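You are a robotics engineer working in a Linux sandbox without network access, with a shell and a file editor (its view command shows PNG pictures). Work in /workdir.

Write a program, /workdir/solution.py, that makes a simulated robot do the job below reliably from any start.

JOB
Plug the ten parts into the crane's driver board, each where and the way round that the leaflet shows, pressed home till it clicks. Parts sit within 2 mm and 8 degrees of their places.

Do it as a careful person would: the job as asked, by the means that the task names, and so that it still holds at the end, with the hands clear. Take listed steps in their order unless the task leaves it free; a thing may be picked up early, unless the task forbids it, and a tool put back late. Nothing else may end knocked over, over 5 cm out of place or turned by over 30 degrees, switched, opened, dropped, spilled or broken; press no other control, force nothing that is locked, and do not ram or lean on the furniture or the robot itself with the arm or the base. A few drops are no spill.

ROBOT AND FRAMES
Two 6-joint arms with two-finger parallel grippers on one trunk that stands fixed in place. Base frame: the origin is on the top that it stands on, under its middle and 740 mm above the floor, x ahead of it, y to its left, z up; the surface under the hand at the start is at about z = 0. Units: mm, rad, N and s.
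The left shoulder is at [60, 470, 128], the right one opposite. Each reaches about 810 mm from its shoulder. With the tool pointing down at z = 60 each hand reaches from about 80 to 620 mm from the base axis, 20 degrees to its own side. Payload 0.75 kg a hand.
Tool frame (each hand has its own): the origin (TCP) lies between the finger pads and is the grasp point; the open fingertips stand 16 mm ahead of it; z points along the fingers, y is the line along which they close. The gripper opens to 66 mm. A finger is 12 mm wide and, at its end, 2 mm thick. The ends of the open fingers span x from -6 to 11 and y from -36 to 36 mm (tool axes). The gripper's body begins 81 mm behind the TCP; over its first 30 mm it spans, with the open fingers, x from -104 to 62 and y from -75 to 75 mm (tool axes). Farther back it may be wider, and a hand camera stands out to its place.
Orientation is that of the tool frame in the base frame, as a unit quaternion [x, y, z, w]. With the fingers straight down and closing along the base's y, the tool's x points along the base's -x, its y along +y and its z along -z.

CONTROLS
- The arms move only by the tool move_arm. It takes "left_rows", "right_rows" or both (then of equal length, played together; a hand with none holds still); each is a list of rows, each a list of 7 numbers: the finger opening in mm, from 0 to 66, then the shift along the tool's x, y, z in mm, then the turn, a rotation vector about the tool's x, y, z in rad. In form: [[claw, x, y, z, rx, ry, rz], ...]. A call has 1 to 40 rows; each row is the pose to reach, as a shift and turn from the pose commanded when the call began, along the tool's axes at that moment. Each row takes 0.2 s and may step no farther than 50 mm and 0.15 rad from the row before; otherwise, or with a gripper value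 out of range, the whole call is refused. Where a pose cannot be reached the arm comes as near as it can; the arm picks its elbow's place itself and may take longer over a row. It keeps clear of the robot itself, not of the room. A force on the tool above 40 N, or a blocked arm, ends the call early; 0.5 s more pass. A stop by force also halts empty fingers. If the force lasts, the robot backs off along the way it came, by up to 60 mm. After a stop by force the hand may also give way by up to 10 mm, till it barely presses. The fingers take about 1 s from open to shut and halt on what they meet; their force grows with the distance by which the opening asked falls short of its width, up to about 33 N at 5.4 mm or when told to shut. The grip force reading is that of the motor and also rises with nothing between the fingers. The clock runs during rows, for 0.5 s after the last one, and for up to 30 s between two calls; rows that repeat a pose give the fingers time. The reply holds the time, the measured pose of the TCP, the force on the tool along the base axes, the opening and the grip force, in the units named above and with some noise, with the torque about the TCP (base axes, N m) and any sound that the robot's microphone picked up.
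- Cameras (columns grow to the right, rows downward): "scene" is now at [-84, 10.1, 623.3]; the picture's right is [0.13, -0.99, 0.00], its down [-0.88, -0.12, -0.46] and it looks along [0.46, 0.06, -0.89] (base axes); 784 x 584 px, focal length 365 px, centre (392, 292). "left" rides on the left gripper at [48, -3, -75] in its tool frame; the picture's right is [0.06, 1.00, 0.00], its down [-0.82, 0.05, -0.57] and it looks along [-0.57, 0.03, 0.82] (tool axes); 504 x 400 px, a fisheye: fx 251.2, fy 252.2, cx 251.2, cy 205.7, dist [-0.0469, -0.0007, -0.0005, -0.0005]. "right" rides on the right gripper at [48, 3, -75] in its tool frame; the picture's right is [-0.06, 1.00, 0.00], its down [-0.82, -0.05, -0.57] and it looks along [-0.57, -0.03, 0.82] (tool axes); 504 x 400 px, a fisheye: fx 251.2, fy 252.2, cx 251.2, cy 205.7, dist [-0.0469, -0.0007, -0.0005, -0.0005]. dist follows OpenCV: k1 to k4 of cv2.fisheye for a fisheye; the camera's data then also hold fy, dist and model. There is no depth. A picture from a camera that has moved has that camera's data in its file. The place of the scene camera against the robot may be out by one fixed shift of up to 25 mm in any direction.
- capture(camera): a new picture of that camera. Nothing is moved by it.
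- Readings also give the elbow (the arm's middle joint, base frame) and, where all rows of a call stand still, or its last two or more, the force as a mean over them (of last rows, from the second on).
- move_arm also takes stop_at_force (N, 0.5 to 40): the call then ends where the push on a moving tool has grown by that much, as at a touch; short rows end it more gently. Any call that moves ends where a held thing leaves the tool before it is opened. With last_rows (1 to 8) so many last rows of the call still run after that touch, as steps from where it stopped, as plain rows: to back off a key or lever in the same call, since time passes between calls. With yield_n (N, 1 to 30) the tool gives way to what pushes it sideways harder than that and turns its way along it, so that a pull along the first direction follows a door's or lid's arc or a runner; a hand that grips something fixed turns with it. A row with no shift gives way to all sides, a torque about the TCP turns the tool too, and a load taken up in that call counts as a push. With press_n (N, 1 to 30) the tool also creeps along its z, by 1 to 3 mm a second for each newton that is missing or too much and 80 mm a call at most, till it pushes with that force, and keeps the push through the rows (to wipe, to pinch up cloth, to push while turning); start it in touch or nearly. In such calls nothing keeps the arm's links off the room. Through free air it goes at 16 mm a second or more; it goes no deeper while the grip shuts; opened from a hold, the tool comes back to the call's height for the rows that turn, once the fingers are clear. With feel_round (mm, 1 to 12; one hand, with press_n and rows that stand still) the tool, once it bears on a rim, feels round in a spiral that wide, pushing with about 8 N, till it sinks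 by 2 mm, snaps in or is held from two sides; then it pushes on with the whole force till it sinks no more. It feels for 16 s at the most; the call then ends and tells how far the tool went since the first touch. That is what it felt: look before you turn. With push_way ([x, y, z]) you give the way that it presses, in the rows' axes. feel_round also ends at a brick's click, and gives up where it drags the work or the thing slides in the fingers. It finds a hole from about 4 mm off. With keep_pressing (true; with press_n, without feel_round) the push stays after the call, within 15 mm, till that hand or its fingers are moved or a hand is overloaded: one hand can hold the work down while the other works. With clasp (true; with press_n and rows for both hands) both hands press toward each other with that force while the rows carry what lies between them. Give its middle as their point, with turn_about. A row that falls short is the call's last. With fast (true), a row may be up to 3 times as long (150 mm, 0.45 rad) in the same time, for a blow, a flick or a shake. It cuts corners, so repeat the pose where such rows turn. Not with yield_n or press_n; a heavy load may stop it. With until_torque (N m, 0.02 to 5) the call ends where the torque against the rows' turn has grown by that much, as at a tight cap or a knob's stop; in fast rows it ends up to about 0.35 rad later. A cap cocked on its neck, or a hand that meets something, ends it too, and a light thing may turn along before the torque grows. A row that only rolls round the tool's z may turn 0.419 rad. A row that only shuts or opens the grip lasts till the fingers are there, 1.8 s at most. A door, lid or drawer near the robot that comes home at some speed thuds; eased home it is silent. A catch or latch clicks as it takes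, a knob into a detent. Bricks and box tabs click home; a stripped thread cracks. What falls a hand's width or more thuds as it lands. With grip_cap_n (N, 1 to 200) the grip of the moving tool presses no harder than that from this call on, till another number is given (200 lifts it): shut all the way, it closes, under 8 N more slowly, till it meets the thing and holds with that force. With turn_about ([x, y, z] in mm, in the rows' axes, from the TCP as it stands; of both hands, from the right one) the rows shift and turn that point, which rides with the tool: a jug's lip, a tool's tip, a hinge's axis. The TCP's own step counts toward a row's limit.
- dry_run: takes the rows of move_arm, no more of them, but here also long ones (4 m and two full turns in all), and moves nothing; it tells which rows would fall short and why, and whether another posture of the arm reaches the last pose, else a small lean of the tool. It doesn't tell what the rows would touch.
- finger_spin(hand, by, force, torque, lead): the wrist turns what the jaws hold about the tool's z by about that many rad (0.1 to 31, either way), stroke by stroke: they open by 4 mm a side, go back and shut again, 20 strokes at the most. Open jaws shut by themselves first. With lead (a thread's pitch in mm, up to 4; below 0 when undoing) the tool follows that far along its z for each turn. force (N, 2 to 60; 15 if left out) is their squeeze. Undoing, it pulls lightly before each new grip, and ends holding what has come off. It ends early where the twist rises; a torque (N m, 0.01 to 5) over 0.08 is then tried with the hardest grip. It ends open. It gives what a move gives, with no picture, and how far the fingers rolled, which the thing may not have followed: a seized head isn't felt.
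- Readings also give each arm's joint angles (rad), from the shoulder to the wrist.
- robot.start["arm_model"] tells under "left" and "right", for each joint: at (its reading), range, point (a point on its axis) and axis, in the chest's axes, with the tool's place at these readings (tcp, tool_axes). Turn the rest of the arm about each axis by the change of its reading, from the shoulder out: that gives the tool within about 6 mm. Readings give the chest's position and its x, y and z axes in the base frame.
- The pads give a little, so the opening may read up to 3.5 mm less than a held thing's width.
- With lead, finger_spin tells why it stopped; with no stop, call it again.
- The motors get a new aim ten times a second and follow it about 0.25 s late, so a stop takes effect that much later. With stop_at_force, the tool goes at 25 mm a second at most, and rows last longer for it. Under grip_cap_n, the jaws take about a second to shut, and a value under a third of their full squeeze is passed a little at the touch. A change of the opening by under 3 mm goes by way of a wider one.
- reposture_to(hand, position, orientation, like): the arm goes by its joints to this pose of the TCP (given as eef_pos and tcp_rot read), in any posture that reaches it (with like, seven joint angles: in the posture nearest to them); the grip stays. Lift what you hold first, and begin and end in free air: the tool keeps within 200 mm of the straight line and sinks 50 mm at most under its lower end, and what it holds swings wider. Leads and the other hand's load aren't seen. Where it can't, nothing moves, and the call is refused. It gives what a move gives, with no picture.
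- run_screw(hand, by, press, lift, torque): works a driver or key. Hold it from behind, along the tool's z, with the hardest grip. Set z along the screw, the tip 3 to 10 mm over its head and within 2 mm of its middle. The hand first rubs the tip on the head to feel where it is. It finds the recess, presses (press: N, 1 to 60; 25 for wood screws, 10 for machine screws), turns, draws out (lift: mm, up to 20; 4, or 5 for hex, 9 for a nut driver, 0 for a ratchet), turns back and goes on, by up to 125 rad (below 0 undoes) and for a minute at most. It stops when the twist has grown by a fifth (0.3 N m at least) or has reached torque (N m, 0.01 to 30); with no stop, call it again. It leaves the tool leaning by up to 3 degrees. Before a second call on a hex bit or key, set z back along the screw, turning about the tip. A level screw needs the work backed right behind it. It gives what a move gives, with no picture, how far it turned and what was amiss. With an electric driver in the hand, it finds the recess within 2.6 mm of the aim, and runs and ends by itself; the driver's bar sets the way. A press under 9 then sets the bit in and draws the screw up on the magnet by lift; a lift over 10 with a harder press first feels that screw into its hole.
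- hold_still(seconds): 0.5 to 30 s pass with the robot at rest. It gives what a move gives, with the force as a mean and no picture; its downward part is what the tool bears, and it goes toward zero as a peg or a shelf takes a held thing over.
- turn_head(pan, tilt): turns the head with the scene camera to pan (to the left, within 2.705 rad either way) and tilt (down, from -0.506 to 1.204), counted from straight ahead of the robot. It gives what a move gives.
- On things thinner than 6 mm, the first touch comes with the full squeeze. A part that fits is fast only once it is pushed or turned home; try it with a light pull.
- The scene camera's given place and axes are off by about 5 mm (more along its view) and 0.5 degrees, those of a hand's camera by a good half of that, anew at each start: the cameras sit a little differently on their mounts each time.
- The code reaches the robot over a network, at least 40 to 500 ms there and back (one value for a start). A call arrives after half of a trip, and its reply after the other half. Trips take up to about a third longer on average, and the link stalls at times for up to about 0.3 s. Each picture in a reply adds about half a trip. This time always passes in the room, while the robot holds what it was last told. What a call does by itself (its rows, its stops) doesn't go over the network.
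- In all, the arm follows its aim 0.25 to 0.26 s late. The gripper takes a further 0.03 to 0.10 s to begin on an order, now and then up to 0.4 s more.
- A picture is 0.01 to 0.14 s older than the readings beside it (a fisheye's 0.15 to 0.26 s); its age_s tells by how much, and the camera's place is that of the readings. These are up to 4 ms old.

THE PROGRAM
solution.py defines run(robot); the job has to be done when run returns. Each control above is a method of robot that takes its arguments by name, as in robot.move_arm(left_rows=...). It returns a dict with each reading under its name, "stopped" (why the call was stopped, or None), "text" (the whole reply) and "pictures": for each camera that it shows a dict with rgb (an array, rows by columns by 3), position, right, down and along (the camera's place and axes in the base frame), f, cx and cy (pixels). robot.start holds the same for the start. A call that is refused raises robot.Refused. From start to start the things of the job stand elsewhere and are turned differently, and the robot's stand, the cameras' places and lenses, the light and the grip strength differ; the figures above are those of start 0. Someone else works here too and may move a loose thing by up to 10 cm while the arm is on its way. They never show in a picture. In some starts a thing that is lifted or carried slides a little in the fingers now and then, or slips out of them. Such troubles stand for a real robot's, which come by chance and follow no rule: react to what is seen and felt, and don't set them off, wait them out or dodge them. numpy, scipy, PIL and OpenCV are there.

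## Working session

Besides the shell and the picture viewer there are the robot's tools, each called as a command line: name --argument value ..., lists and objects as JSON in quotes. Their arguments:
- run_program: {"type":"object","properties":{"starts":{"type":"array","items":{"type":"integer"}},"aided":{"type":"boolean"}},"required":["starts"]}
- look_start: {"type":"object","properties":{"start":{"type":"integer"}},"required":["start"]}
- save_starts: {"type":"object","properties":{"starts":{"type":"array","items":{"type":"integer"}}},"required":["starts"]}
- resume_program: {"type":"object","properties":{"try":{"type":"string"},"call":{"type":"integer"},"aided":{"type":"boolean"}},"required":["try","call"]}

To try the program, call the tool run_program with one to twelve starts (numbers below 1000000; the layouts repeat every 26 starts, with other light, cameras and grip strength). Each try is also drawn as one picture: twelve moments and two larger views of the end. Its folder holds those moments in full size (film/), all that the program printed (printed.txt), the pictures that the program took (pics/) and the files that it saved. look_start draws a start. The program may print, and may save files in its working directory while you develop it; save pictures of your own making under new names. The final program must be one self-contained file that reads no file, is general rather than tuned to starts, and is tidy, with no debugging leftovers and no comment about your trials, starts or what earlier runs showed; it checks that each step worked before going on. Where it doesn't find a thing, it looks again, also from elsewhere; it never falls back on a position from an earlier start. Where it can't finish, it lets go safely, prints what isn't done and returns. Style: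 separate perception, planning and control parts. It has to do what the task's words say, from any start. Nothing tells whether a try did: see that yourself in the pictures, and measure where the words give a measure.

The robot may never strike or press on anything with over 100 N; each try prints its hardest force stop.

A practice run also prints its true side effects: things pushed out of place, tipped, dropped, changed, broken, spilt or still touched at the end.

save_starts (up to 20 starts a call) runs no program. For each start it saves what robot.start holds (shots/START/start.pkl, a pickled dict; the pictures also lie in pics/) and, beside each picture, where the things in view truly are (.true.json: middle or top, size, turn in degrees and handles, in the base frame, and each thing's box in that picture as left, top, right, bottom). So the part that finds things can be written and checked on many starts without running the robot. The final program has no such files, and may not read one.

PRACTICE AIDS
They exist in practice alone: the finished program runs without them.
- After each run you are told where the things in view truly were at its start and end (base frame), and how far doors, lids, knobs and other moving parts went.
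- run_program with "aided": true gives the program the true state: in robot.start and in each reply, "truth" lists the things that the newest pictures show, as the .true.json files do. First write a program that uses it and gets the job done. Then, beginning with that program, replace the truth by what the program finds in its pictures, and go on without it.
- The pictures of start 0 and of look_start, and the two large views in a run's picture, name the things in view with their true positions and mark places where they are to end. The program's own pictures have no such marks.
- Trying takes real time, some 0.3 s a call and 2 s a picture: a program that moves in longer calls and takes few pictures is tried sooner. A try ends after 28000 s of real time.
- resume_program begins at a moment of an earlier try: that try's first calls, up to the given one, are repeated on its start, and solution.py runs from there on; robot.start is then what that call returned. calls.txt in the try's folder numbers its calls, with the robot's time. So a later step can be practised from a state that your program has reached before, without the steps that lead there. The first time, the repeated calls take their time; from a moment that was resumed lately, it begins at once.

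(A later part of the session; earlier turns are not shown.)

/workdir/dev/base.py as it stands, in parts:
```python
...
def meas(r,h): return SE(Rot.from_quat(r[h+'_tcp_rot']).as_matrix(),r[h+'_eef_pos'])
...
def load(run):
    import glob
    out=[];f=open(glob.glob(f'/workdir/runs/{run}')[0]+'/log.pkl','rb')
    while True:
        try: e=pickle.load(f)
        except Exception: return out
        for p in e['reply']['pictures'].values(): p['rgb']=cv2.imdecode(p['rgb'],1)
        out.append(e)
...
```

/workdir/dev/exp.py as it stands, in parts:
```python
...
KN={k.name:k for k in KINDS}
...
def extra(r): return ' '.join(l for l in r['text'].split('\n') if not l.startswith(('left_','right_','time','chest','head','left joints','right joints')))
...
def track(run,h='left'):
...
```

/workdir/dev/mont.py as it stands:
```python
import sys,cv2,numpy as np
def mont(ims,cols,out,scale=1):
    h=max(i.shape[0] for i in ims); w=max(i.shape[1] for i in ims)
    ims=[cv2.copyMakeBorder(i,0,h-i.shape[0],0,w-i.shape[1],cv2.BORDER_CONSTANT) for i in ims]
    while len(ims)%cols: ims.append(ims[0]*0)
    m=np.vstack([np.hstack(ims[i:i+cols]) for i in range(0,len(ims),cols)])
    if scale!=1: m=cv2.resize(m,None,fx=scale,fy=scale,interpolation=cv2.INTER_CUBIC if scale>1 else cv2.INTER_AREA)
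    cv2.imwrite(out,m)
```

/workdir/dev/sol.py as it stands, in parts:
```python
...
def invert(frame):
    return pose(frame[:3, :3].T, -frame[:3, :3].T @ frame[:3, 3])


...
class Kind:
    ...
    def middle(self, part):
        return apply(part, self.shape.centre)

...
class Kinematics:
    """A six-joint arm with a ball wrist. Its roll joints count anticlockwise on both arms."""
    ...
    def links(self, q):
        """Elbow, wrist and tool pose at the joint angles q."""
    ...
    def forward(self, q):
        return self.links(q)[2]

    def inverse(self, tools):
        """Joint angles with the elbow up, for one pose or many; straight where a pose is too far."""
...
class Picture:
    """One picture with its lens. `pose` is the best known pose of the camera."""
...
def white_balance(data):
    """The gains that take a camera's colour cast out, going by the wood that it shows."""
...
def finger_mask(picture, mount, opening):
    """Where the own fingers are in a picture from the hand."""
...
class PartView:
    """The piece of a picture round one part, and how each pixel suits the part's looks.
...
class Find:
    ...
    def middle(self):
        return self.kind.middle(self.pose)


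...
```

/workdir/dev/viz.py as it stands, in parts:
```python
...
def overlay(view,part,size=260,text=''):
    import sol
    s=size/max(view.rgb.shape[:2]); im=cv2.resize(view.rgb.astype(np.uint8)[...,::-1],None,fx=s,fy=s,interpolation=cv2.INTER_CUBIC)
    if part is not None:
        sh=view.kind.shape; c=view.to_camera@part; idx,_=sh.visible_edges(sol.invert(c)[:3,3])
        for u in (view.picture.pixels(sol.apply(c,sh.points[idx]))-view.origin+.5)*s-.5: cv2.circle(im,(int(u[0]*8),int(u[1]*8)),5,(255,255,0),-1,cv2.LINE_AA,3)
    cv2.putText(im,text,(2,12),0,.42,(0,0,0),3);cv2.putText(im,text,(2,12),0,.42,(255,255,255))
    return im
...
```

View /tmp/a.png

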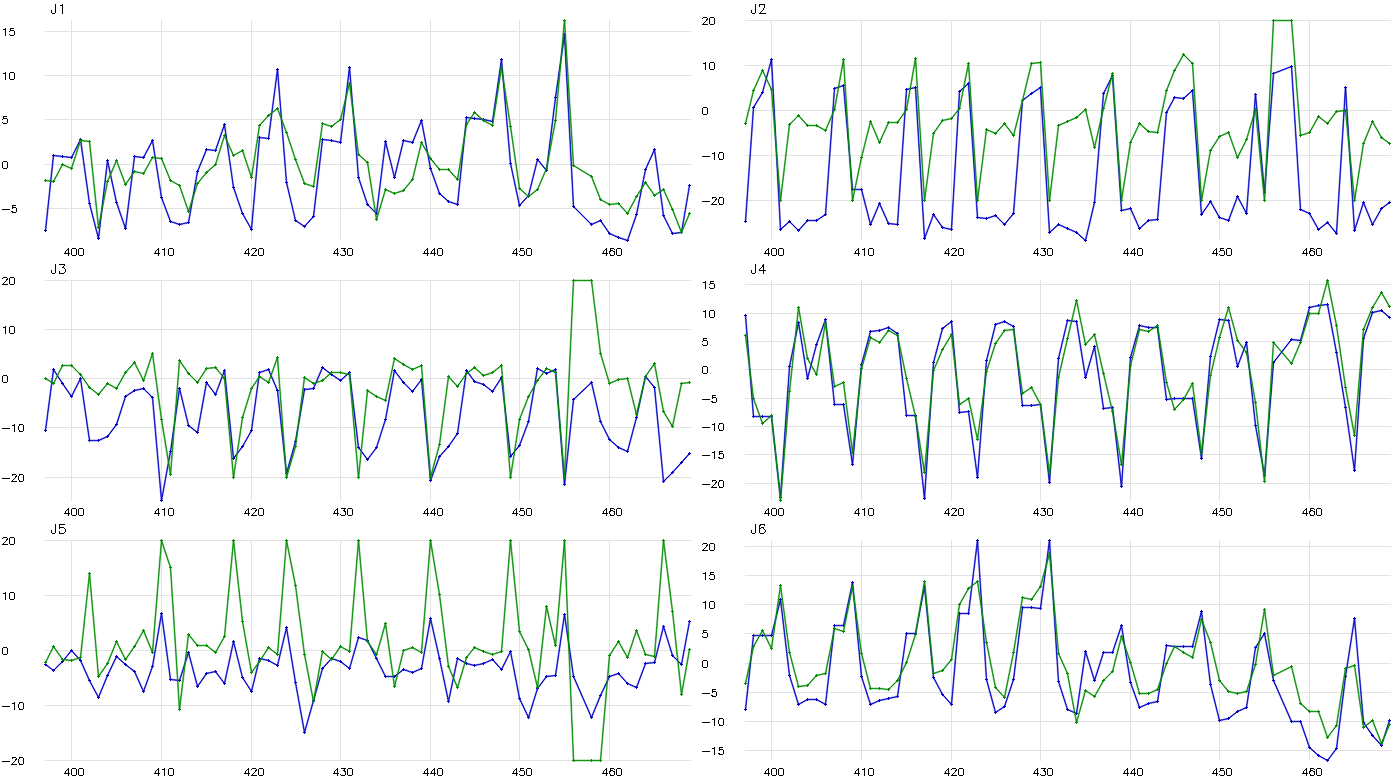

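```bash
cd /workdir && cat > dev/fitG.py <<'EOF'
from exp import *
from scipy.optimize import least_squares
KK=np.array([100,265,227,15,40,10.])
def grads(K,q):
    f=lambda q:np.array([(lambda l:(l[0][2],l[1][2],l[2][2,3]))(K.links(q))])[0]
    return np.array([(f(q+1e-4*a)-f(q))*1e4 for a in np.eye(6)])/KK[:,None]
for run in sys.argv[1:]:
 for h in ('left','right'):
  L0=base.load(run)[0]['reply']; K=Kinematics(L0,h); T=[t for t in track(run,h) if t['stops']==0]; T0=base.meas(L0,h); q0=K.inverse(T0)
  if len(T)<40: continue
  C=np.array([K.forward(t['aim']) for t in T])[1:]; Q=np.array([t['q'] for t in T]); dq=np.diff(Q,axis=0); Q=Q[1:]; sg=np.tanh(dq/.002); z=np.array([K.forward(q)[2,3] for q in Q]); y=np.array([K.forward(q)[1,3] for q in Q])
  W=(abs(dq)>.0025)*(z>np.where(y>140,64,40))[:,None]*np.where(abs(dq).max(1)>.2,.5,1)[:,None]; G=np.array([grads(K,q) for q in Q]); G0=grads(K,q0); big=(abs(dq).max(1)>.2)[:,None]
  def res(x):
    A=K.forward(q0+G0@x[:3]*1e-3*x[10])@invert(T0); c=G@x[:3]
    return (((K.inverse(A@C)-Q)*1e3-c-sg*(x[3:9]+x[9]*abs(c))*np.where(big,x[11],1))*W).ravel()
  r=least_squares(res,np.r_[2,2,2,np.ones(9)],loss='soft_l1',f_scale=3); e=r.fun.reshape(-1,6)
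  print(run,h,len(T),'m',r.x[:3].round(1),'h',r.x[3:9].round(1),r.x[9:].round(2),'mad',np.array([1.48*np.median(abs(e[W[:,j]>.6,j])) for j in range(6)]).round(1),(G0@r.x[:3]).round(1))
EOF
./py dev/fitG.py 012_start14 012_start12 012_start4 012_start7 2>&1 | grep -v Warn
```

```text
  return _methods._mean(a, axis=axis, dtype=dtype,
  ret = ret.dtype.type(ret / rcount)
012_start14 left 1179 m [12.8  7.   0.4] h [ 1.4 11.9  6.1  1.4  1.7  1.3] [0.19 0.81 1.18] mad [3.4 3.5 6.6 3.7 6.1 4.7] [  0.  -22.9  -9.6  -0.    0.   -0. ]
012_start12 left 277 m [11.9  4.3  0.5] h [ 2.1 15.9  6.9  1.8  4.3  3.1] [0.27 0.8  0.91] mad [4.7 3.8 4.7 4.4 6.2 9. ] [  0.  -12.7  -6.4   0.    0.    0. ]
012_start12 right 111 m [2.7 5.8 0.4] h [0.7 4.  2.5 0.7 0.7 1.1] [0.03 0.92 3.3 ] mad [nan nan nan nan nan nan] [  0.  -12.3  -7.9   0.    0.    0. ]
012_start4 left 327 m [11.1  4.8  1.2] h [ 1.9 10.5  3.2 -2.3  2.2  1.3] [0.44 0.6  1.05] mad [6.  2.1 2.4 2.3 3.  6. ] [  0.  -17.5  -7.5   0.    0.1   0. ]
012_start7 left 332 m [8.4 6.6 0.3] h [ 2.7 13.3  2.9  1.8  5.   3.7] [0.45 0.69 1.  ] mad [9.5 2.2 3.6 3.2 4.8 6.9] [  0.  -17.   -9.1   0.    0.    0. ]
```

```bash
cd /workdir && cat > dev/calls.py <<'EOF'
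from exp import *
T=track(sys.argv[1],sys.argv[4] if len(sys.argv)>4 else 'left'); h=sys.argv[4] if len(sys.argv)>4 else 'left'
for t in T:
    if int(sys.argv[2])<=t['n']<=int(sys.argv[3]): print(t['n'],len(t['rows']),round(t['rows'][-1][0]),t['r'][h+'_eef_pos'],((t['aim']-t['q'])*1e3).round(),t['F'],t['r'][h+'_grip_width'],t['r'][h+'_gripper_force'],extra(t['r'])[:150])
EOF
./py dev/calls.py 012_start12 170 183; ./py dev/calls.py 012_start14 1294 1307;  ./py dev/calls.py 012_start12 243 251; for s in 12 4 7; do sed -n '/= SPEED/,$p' runs/012_start$s/trace.txt | cut -c1-135 | head -22; done; sed -n '/= SPEED/,$p' runs/012_start14/trace.txt | cut -c1-135 | tail -12
```

```text
170 1 0 [329.4, 288.0, 54.0] [  1. -10.  -4.   2.  -4.   2.] [ 2.1 -2.1 -2.1] 19.0 26.4 
171 2 0 [329.0, 287.7, 51.7] [-0. 16.  1.  2.  3. -1.] [-1.4  0.1  3.1] 19.0 26.8 
172 1 0 [328.0, 287.8, 48.5] [ 0. 18.  1.  4.  2. -0.] [ 0.2 -1.1  5. ] 19.0 27.1 
173 1 0 [328.2, 288.8, 45.4] [-1. 21. -1.  1.  6.  0.] [ 0.8 -0.9  6.4] 19.0 26.7 
174 1 0 [328.2, 288.7, 44.4] [-2. 22. -1.  4.  9. -3.] [-1.8  0.6  5.4] 19.0 26.7 
175 1 0 [328.3, 288.7, 44.3] [ 0. 18.  9. -1. -0.  0.] [ 3.1 -1.7  7.3] 19.0 26.8 
176 1 0 [328.4, 288.7, 44.2] [-0. 23. 13. -0. -0.  0.] [ 4.6 -2.3 15.1] 19.0 27.1 
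177 1 0 [328.4, 288.7, 44.1] [-0. 28. 17.  0. -1.  0.] [ 4.4 -2.4 19.9] 19.0 26.9 
178 1 0 [328.4, 288.8, 43.9] [-1. 35. 18.  2.  4. -1.] [ 7.  -5.2 18.9] 19.0 26.9 heard: snap
179 2 0 [328.5, 288.8, 44.4] [-3. -8.  0.  4.  1. -9.] [10.6 -6.7  0.2] 19.0 26.9 heard: pop
180 2 27 [328.2, 289.0, 44.3] [-3. -7. -1.  4.  2. -9.] [ 9.2 -4.9 -1.5] 27.0 0.2 
181 4 27 [327.3, 288.4, 87.0] [  0. -19. -10.   0.  10.   2.] [ 1.2  0.4 -9.5] 27.0 0.1 
182 1 27 [327.3, 288.3, 87.4] [  0. -19. -10.   0.   8.   2.] [ 1.6  0.7 -9.3] 27.0 0.0 
1294 1 0 [317.7, 165.4, 61.6] [ 1. -9. -1.  3.  5. -1.] [ 2.3 -4.2 -5.2] 17.9 19.9 
1295 2 0 [317.2, 164.7, 60.6] [ 1. 18. -0.  3.  5. -4.] [ 0.  -2.   5.3] 17.9 20.3 
1296 1 0 [317.2, 164.9, 57.4] [-0. 21. -2.  5. 10. -4.] [ 2.  -2.9  7.8] 17.9 19.8 
1297 1 0 [316.0, 166.3, 52.5] [-0. 21. -6.  5. 10. -6.] [-2.1  4.6  3.2] 17.9 19.3 
1298 1 0 [317.1, 166.4, 50.0] [-2. 23. -4.  4. 14. -7.] [ 2.6 -3.8  7.5] 17.9 19.8 
1299 1 0 [317.2, 165.9, 48.7] [-1. 18.  9.  7. 11. -1.] [ 6.6 -8.   6.6] 17.9 20.1 
1300 1 0 [317.3, 166.1, 48.2] [ 1. 26. 15.  1. 11.  4.] [ 9.1 -9.   8.6] 17.9 19.8 
1301 1 0 [317.4, 166.3, 46.3] [-1. 31. 16.  8. 23. -3.] [10.8 -9.6 12.6] 17.9 20.0 
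1302 1 0 [316.5, 167.8, 44.2] [ 0. 38. 20.  7. 21.  3.] [ 11.2 -13.3  14.7] 18.5 19.8 
1303 2 0 [315.7, 169.6, 41.0] [-0. 40. 26.  8. 21. -1.] [ 13.3 -15.   21.2] 17.7 19.8 heard: snap
1304 3 0 [315.4, 169.4, 41.1] [-1. -8. -2.  6.  5. -4.] [ 3.7 -5.9 -4.4] 17.7 20.0 heard: pop
1305 2 26 [315.2, 169.5, 41.0] [-1. -9. -1.  6.  3. -5.] [ 1.1 -1.6  0.8] 25.5 0.0 
1306 4 26 [313.7, 169.6, 85.4] [  2. -13. -15.  -1.  11.   4.] [-0.7  1.2 -9.3] 25.5 0.0 
1307 1 26 [313.7, 169.6, 86.4] [  2. -11. -13.  -1.   8.   4.] [-0.5  0.6 -9. ] 25.5 0.0 
243 1 0 [384.9, 286.9, 41.1] [ 4. 13.  1. -6. -4. 16.] [0.4 3.6 4.4] 17.9 26.8 
244 1 0 [383.9, 286.8, 38.2] [ 6. 16.  1. -1. -5. -0.] [-3.4  3.1  3. ] 17.9 27.0 
245 1 0 [384.2, 286.6, 37.3] [ 7. 18.  2. -6. -6. 10.] [-0.2  0.4  6.7] 17.9 27.1 
246 1 0 [384.6, 286.5, 36.9] [  7.  19.   3. -13.  -6.  17.] [ 0.  -2.7  7.2] 17.9 27.0 
247 2 0 [384.0, 286.4, 36.0] [ -1.  19.   9. -32. -10.  11.] [12.7 -6.3  5.3] 17.9 26.7 heard: snap
248 2 0 [384.0, 286.5, 36.2] [-1. -9.  0. -4.  2.  2.] [ 9.7 -9.8 -6.1] 17.9 27.3 
249 2 26 [383.1, 287.6, 35.6] [-2. -7. -4. -3.  4.  3.] [ 7.2 -7.9 -5.8] 25.8 0.1 
250 4 26 [381.1, 286.6, 79.1] [  3. -14. -12. -14.  -0.  16.] [ 3.1  0.2 -9.2] 25.8 0.0 
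251 1 26 [381.3, 286.5, 79.8] [  3. -13. -10.  -9.  -3.  13.] [ 2.1  0.6 -9. ] 25.8 0.0 
252 305s ===== SPEED cpu 13
258 316s examine speed knob right [380 -102 8.0] [374 -105 15.5] [1.00 -0.02 -0.07] -0.21 13.7
262 322s examine speed knob right [440 -2.00 8.0] [434 -2.16 10.8] [1.00 -0.00 0.09] -0.21 20.4
270 338s examine speed knob right [382 -100 8.0] [375 -105 15.1] [1.00 0.00 0.00] -0.06 18.9
274 345s examine speed knob right [442 -2.00 8.0] [443 -3.2 11.2] [1.00 -0.00 -0.01] -0.23 3.9
281 358s examine speed knob left [548 54 8.0] [553 36.2 12.5] [1.00 -0.02 -0.07] -0.16 3.2
285 366s examine speed knob left [542 130 8.0] [553 114 8.0] [-0.13 -0.09 -0.99] -0.26 23.9
291 375s examine speed knob left [266 48.0 8.0] [261 32.4 8.3] [1.00 0.00 -0.01] -0.81 12.0
298 386s examine speed knob right [324 -134 8.0] [332 -139 12.2] [1.00 0.00 0.03] -0.48 13.1
304 395s examine speed knob right [268 -130 8.0] [268 -133 8.7] [1.00 -0.01 -0.06] -0.51 24.3
308 402s examine speed knob right [460 -126 8.0] [471 -134 6.4] [0.04 -0.01 -1.00] -0.57 11.5
317 418s examine speed knob left [552 44.0 8.0] [556 39.8 11.0] [-0.10 -0.16 -0.98] -0.08 29.1
321 424s examine speed knob left [622 78 8.0] [595 70 3.3] [-0.04 0.07 -1.00] 0.01 9.8
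329 438s examine speed knob right [380 -102 8.0] [375 -105 14.9] [1.00 0.01 -0.07] -0.17 16.2
333 445s examine speed knob right [440 0.00 8.0] [436 -3.4 14.1] [1.00 -0.01 -0.01] -0.20 18.4
341 460s examine speed knob right [274 -126 8.0] [276 -131 7.8] [0.99 0.00 0.11] -0.59 15.6
345 467s examine speed knob right [380 -104 8.0] [374 -105 16.6] [1.00 -0.02 -0.07] -0.36 0.35
352 481s examine speed knob left [548 50 8.0] [561 31.4 11.5] [1.00 -0.02 0.02] -0.17 0.77
358 490s examine speed knob left [266 44.0 8.0] [257 27.2 9.5] [1.00 -0.00 -0.08] -0.81 2.47
365 502s examine speed knob right [270 -130 8.0] [268 -133 4.7] [0.99 0.02 0.10] -0.55 13.3
371 511s examine speed knob right [268 -130 8.0] [268 -130 8.7] [0.96 0.00 0.27] -0.09 22.9
375 518s examine speed knob right [462 -126 8.0] [479 -133 10.1] [1.00 0.02 -0.08] -0.58 16.5
121 181s ===== SPEED cpu 10
127 192s examine speed knob left [228 82 8.0] [233 90 11.3] [0.00 -0.00 1.00] 0.66 0.21
127 192s plan left final [0.00 0.00 1.00] w 19 along [0.00 0.00 -1.00] [0.00 -0.00 -1.00]
129 196s hover [-0.47 0.12 0.01] 0.04 0.71
134 201s at grasp [0.53 -0.09 -0.26] 0.26
137 204s held 18.0 [-0.20 -0.72 -0.02] 0.99 [-0.52 -0.55 -1.14] 1.11
139 206s held 18.0 [-0.02 -0.17 0.02] -0.33 [0.12 -0.01 -0.45] -0.28
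144 211s put True [0.46 -0.70 1.83]
153 225s examine speed knob left [230 84 8.0] [233 92 12.1] [0.00 0.00 1.00] 0.71 0.23
153 225s plan left final [-0.00 0.00 1.00] w 19 along [0.00 0.00 -1.00] [-0.00 0.00 -1.00]
155 228s hover [-0.61 -0.59 -0.01] 0.03 0.24
162 235s at grasp [-0.08 0.23 -0.47] 0.47
165 238s held 18.0 [0.66 1.05 0.06] -0.14 [0.31 0.32 2.21] -0.01
173 250s examine speed knob left [212 144 8.0] [215 152 8.6] [1.00 0.00 -0.00] 0.20 0.14
175 256s examine speed knob left [215 152 8.6] [214 154 10.0] [1.00 0.00 -0.01] 0.36 0.36
175 256s plan left [132 204 9.3] [1.00 0.00 0.00] w 19 along [-1.00 0.00 -0.00] [-0.00 0.00 -1.00]
177 261s hover [-0.51 -0.53 0.05] 1.60 0.27
183 267s at grasp [-0.15 0.73 -2.07] 2.06
186 270s held 18.0 [0.07 3.9 0.13] 0.16 [-0.33 4.0 1.09] 0.18
192 277s put True [0.55 1.20 0.28]
199 286s examine speed knob left [130 200 9.3] [133 205 8.6] [1.00 -0.00 -0.00] 0.54 0.41
199 286s plan left [132 204 9.3] [1.00 0.00 0.00] w 19 along [-1.00 0.00 -0.00] [0.00 0.00 -1.00]
136 187s ===== SPEED cpu 11
142 198s examine speed knob left [402 64 8.0] [403 77 14.8] [0.00 0.00 1.00] 0.57 0.14
142 198s plan left final [-0.00 -0.00 1.00] w 19 along [0.00 0.00 -1.00] [0.00 0.00 -1.00]
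144 202s hover [-0.08 0.13 0.01] 0.03 0.99
150 208s at grasp [-0.32 -1.07 0.65] -0.65
153 212s held 17.8 [-0.35 -0.98 -0.17] 0.82 [-1.44 -0.79 1.32] 0.94
155 214s held 17.8 [0.13 0.05 0.10] 0.40 [-0.53 -0.07 0.80] 0.42
155 214s board 27 [-0.34 -0.24 -0.56]
165 223s peck [0.00 0.00] [-1.00 -0.13] [-1.07 -0.09 5.5] [0.14 0.45 -0.05] []
166 224s   press 7 [-0.76 0.22 5.1] []
167 224s   press 11 [-0.85 0.45 4.8] []
168 225s   press 15 [-1.16 0.35 3.4] []
169 226s   press 19 [-1.33 0.99 1.65] []
170 227s   press 23 [-1.42 1.20 0.75] []
173 230s held 17.8 [-0.60 -0.13 -0.07] 0.30 [-2.14 -0.11 1.49] 0.37
173 230s board 29 [-0.05 -0.11 0.03]
182 238s peck [0.15 0.00] [-0.00 0.02] [-1.05 0.57 1.66] [0.58 0.72 0.35] []
183 238s   press 7 [-1.15 0.67 1.16] []
184 239s   press 11 [-1.15 0.67 0.86] []
185 240s   press 15 [-1.14 0.70 0.76] []
186 240s   press 19 [-1.12 0.65 0.67] []
187 241s   press 23 [-1.12 0.55 0.47] []
1288 1297s held 17.9 [0.33 -0.38 0.19] 0.39 [-0.50 -0.29 1.69] 0.46
1288 1297s board 30 [0.27 0.21 -0.04]
1298 1306s peck [0.00 0.00] [-1.11 0.42] [-1.03 0.48 4.7] [-0.00 0.34 -0.04] []
1299 1307s   press 7 [-0.99 -0.07 3.4] []
1300 1307s   press 11 [-0.87 0.14 2.89] []
1301 1308s   press 15 [-0.80 0.27 1.00] []
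1302 1309s   press 19 [-1.75 1.82 -1.14] []
1303 1310s   press 23 [-2.65 3.8 -4.4] ['snap']
1303 1310s home speed knob [-2.65 3.8 -4.4] [5.3 -0.30 3.6]
   !! 1304 left joints allow a turn about the tool's z of: [2.618, -3.316] heard: pop
1308 1315s after 
1309 1317s end cpu 31
```

```bash
cd /workdir && cat > dev/ev.py <<'EOF'
from exp import *
from viz import *
import glob,functools
@functools.lru_cache(3)
def rawpics(run):
    out={};f=open(f'/workdir/runs/{run}/log.pkl','rb')
    while True:
        try: e=pickle.load(f)
        except Exception: return out
        if e['call']=='capture': out[e['n']]=(list(e['reply']['pictures'].values())[0],e['reply'].get('truth'))
@functools.lru_cache(40)
def events(run):
    out=[];f=open(f'/workdir/runs/{run}/events.pkl','rb')
    while True:
        try: out.append(pickle.load(f))
        except Exception: return out
def pic(run,n):
    d=dict(rawpics(run)[n][0]); d['rgb']=cv2.imdecode(d['rgb'],1); E=[e for e in events(run) if e['tag']=='look' and e['n']==n]
    if not E: return Picture(d,white_balance(d))
    e=E[0]; p=Picture(d,e['gains']); p.pose=e['pose']; p.hidden=finger_mask(p,e['mount'],e['w']); p.n=n; p.mount=e['mount']; p.w=e['w']; p.truth=rawpics(run)[n][1]; return p
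def show(run,e,size=230,dots=True):
    k=KN[e['kind']]; out=[]
    for n in e.get('views',[e['look']])[:2]:
        p=pic(run,n); v=PartView(p,e.get('mount',p.pose),k,k.middle(e['part']),8); out.append(overlay(v,e['part'] if dots else None,size,f"{run[-3:]} {n} {e['tag']}"))
    return out
if __name__=='__main__':
    ims=[]
    for arg in sys.argv[1:]:
        run,ns=arg.split(':'); 
        for r in ns.split(','):
            a,b=(r.split('-')*2)[:2]
            for e in events(run):
                if 'part' in e and int(a)<=e['n']<=int(b): ims+=show(run,e)
    mont(ims[:36],6,'/tmp/a.png')
EOF
./py dev/ev.py 012_start7:142-200 012_start14:1280-1310 012_start12:183,258 012_start4:127-165; grep -B3 -A6 '^174 ' runs/012_start12/trace.txt; grep -h home runs/012*/trace.txt;  grep -B4 'home proc' runs/012_start{4,7,14}/trace.txt -h
```

```text
162 201s held 19.0 [0.30 2.15 0.42] 0.78 [0.11 2.17 0.81] 0.80
164 204s held 19.0 [0.13 0.00 0.00] 0.86 [0.15 -0.00 -0.02] 0.86
164 204s board 26 [-0.66 0.13 -0.02]
174 213s peck [0.00 0.00] [-0.55 -0.24] [-1.27 -0.00 0.48] [-0.10 0.67 0.25] []
175 214s   press 7 [-1.18 -0.01 0.38] []
176 215s   press 11 [-1.08 -0.01 0.28] []
177 216s   press 15 [-1.08 -0.01 0.18] []
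178 216s   press 19 [-1.08 -0.01 -0.03] ['snap']
178 216s home processor module [-1.08 -0.01 -0.03] [-0.01 1.08 0.04]
   !! 179 left joints allow a turn about the tool's z of: [5.061, -0.873] heard: pop
178 216s home processor module [-1.08 -0.01 -0.03] [-0.01 1.08 0.04]
247 301s home flat fuse [-0.79 -0.99 0.14] [-0.49 0.97 -0.67]
856 848s home processor module [-1.35 -1.01 -0.73] [-0.97 -1.34 0.79]
1046 1068s home flat fuse [-1.86 -0.14 1.12] [-0.53 0.12 -2.10]
1303 1310s home speed knob [-2.65 3.8 -4.4] [5.3 -0.30 3.6]
76 126s home processor module [0.28 -0.89 -2.70] [-0.96 -0.86 2.54]
116 176s home flat fuse [-1.65 0.41 0.19] [-1.06 -0.41 -1.28]
89 135s home processor module [-0.89 -0.66 0.21] [-0.65 -0.90 -0.21]
131 183s home flat fuse [-1.93 -0.68 0.29] [-1.17 0.67 -1.57]
73 124s peck [0.00 0.00] [-0.07 0.38] [-0.13 -0.93 -0.45] [-0.02 0.66 0.01] []
74 125s   press 7 [-0.05 -1.06 -0.55] []
75 126s   press 11 [0.25 -1.31 -0.88] []
76 126s   press 15 [0.28 -0.89 -2.70] ['snap']
76 126s home processor module [0.28 -0.89 -2.70] [-0.96 -0.86 2.54]
--
78 126s board 12 [0.34 -0.30 -0.29]
87 134s peck [0.00 0.00] [-1.11 0.26] [-1.20 -0.15 2.00] [-0.13 0.10 -0.08] []
88 134s   press 7 [-1.16 -0.15 1.40] []
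89 135s   press 11 [-0.89 -0.66 0.21] ['snap']
89 135s home processor module [-0.89 -0.66 0.21] [-0.65 -0.90 -0.21]
--
845 839s board 10 [0.01 -0.06 -0.47]
854 847s peck [0.00 0.00] [-0.12 0.51] [-1.57 -0.60 1.74] [-0.79 0.39 0.19] []
855 847s   press 7 [-1.77 -0.88 0.38] []
856 848s   press 11 [-1.35 -1.01 -0.73] ['snap']
856 848s home processor module [-1.35 -1.01 -0.73] [-0.97 -1.34 0.79]
```

View /tmp/a.png

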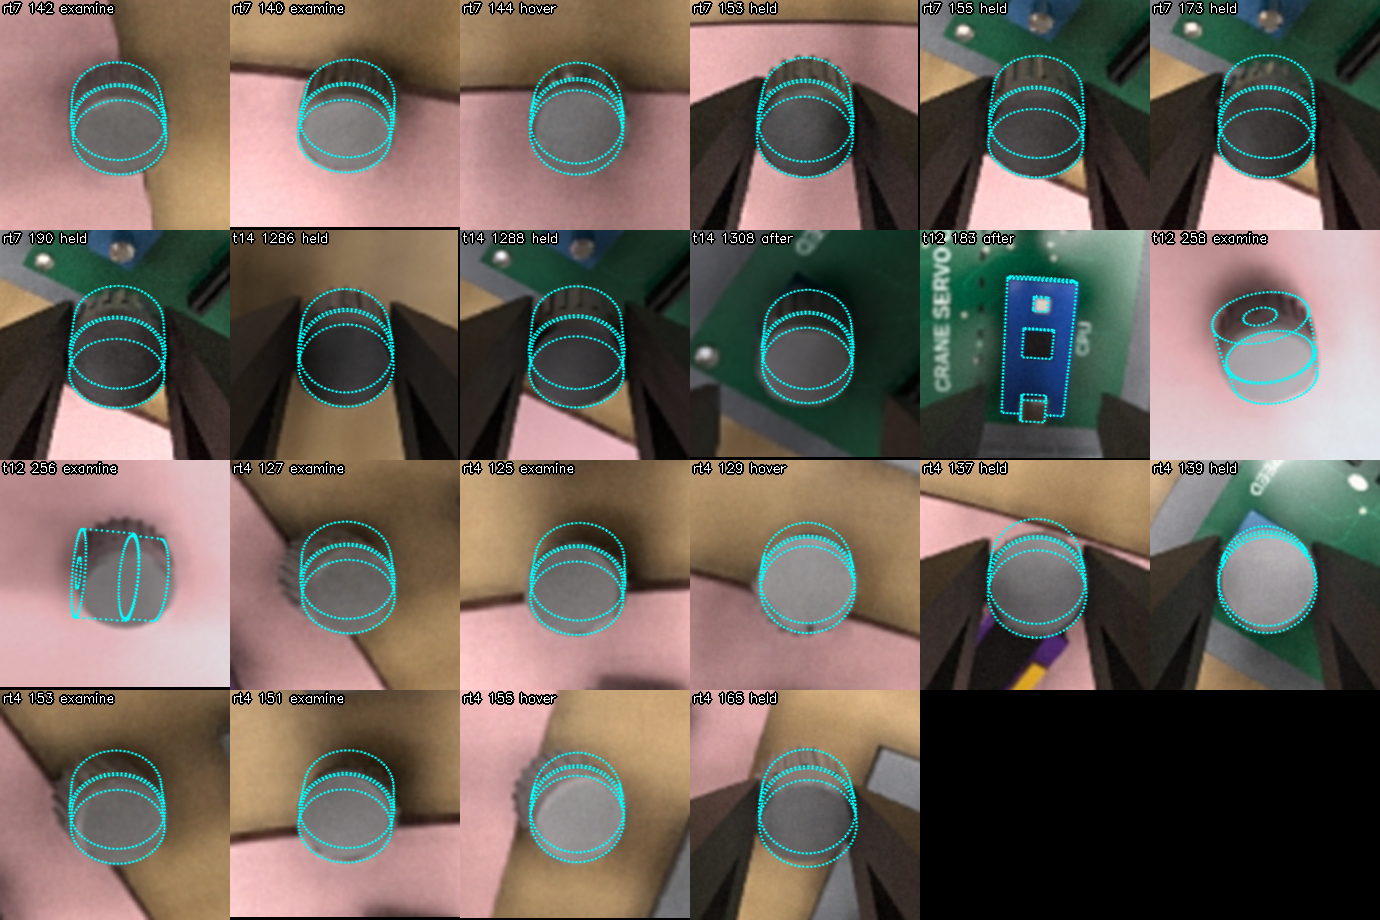

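```bash
cd /workdir; wc -l src/*.py dev/*.py
```

```text
   123 src/00_head.py
   171 src/10_shapes.py
    89 src/11_board_model.py
    49 src/12_arm_model.py
    39 src/13_hand_model.py
    85 src/20_picture.py
   161 src/21_table.py
   113 src/22_board.py
    91 src/23_calibration.py
   265 src/24_parts.py
    93 src/25_bench.py
   110 src/30_room.py
   150 src/31_route.py
   151 src/40_arm.py
    95 src/41_handling.py
    83 src/42_seek.py
    65 src/43_pick.py
    72 src/44_plug.py
    83 src/45_job.py
    40 dev/ba_board.py
    12 dev/band.py
   109 dev/base.py
     5 dev/build.py
    41 dev/cal0.py
     4 dev/calls.py
    12 dev/crops.py
    31 dev/dims.py
     6 dev/ed.py
    34 dev/ev.py
    40 dev/exp.py
    13 dev/fitA.py
    17 dev/fitG.py
    50 dev/harness.py
     8 dev/mont.py
    24 dev/mos.py
    24 dev/parts0.py
    13 dev/rect.py
  2091 dev/sol.py
    23 dev/survey_test.py
    31 dev/viz.py
     9 dev/wb.py
  4725 total
```

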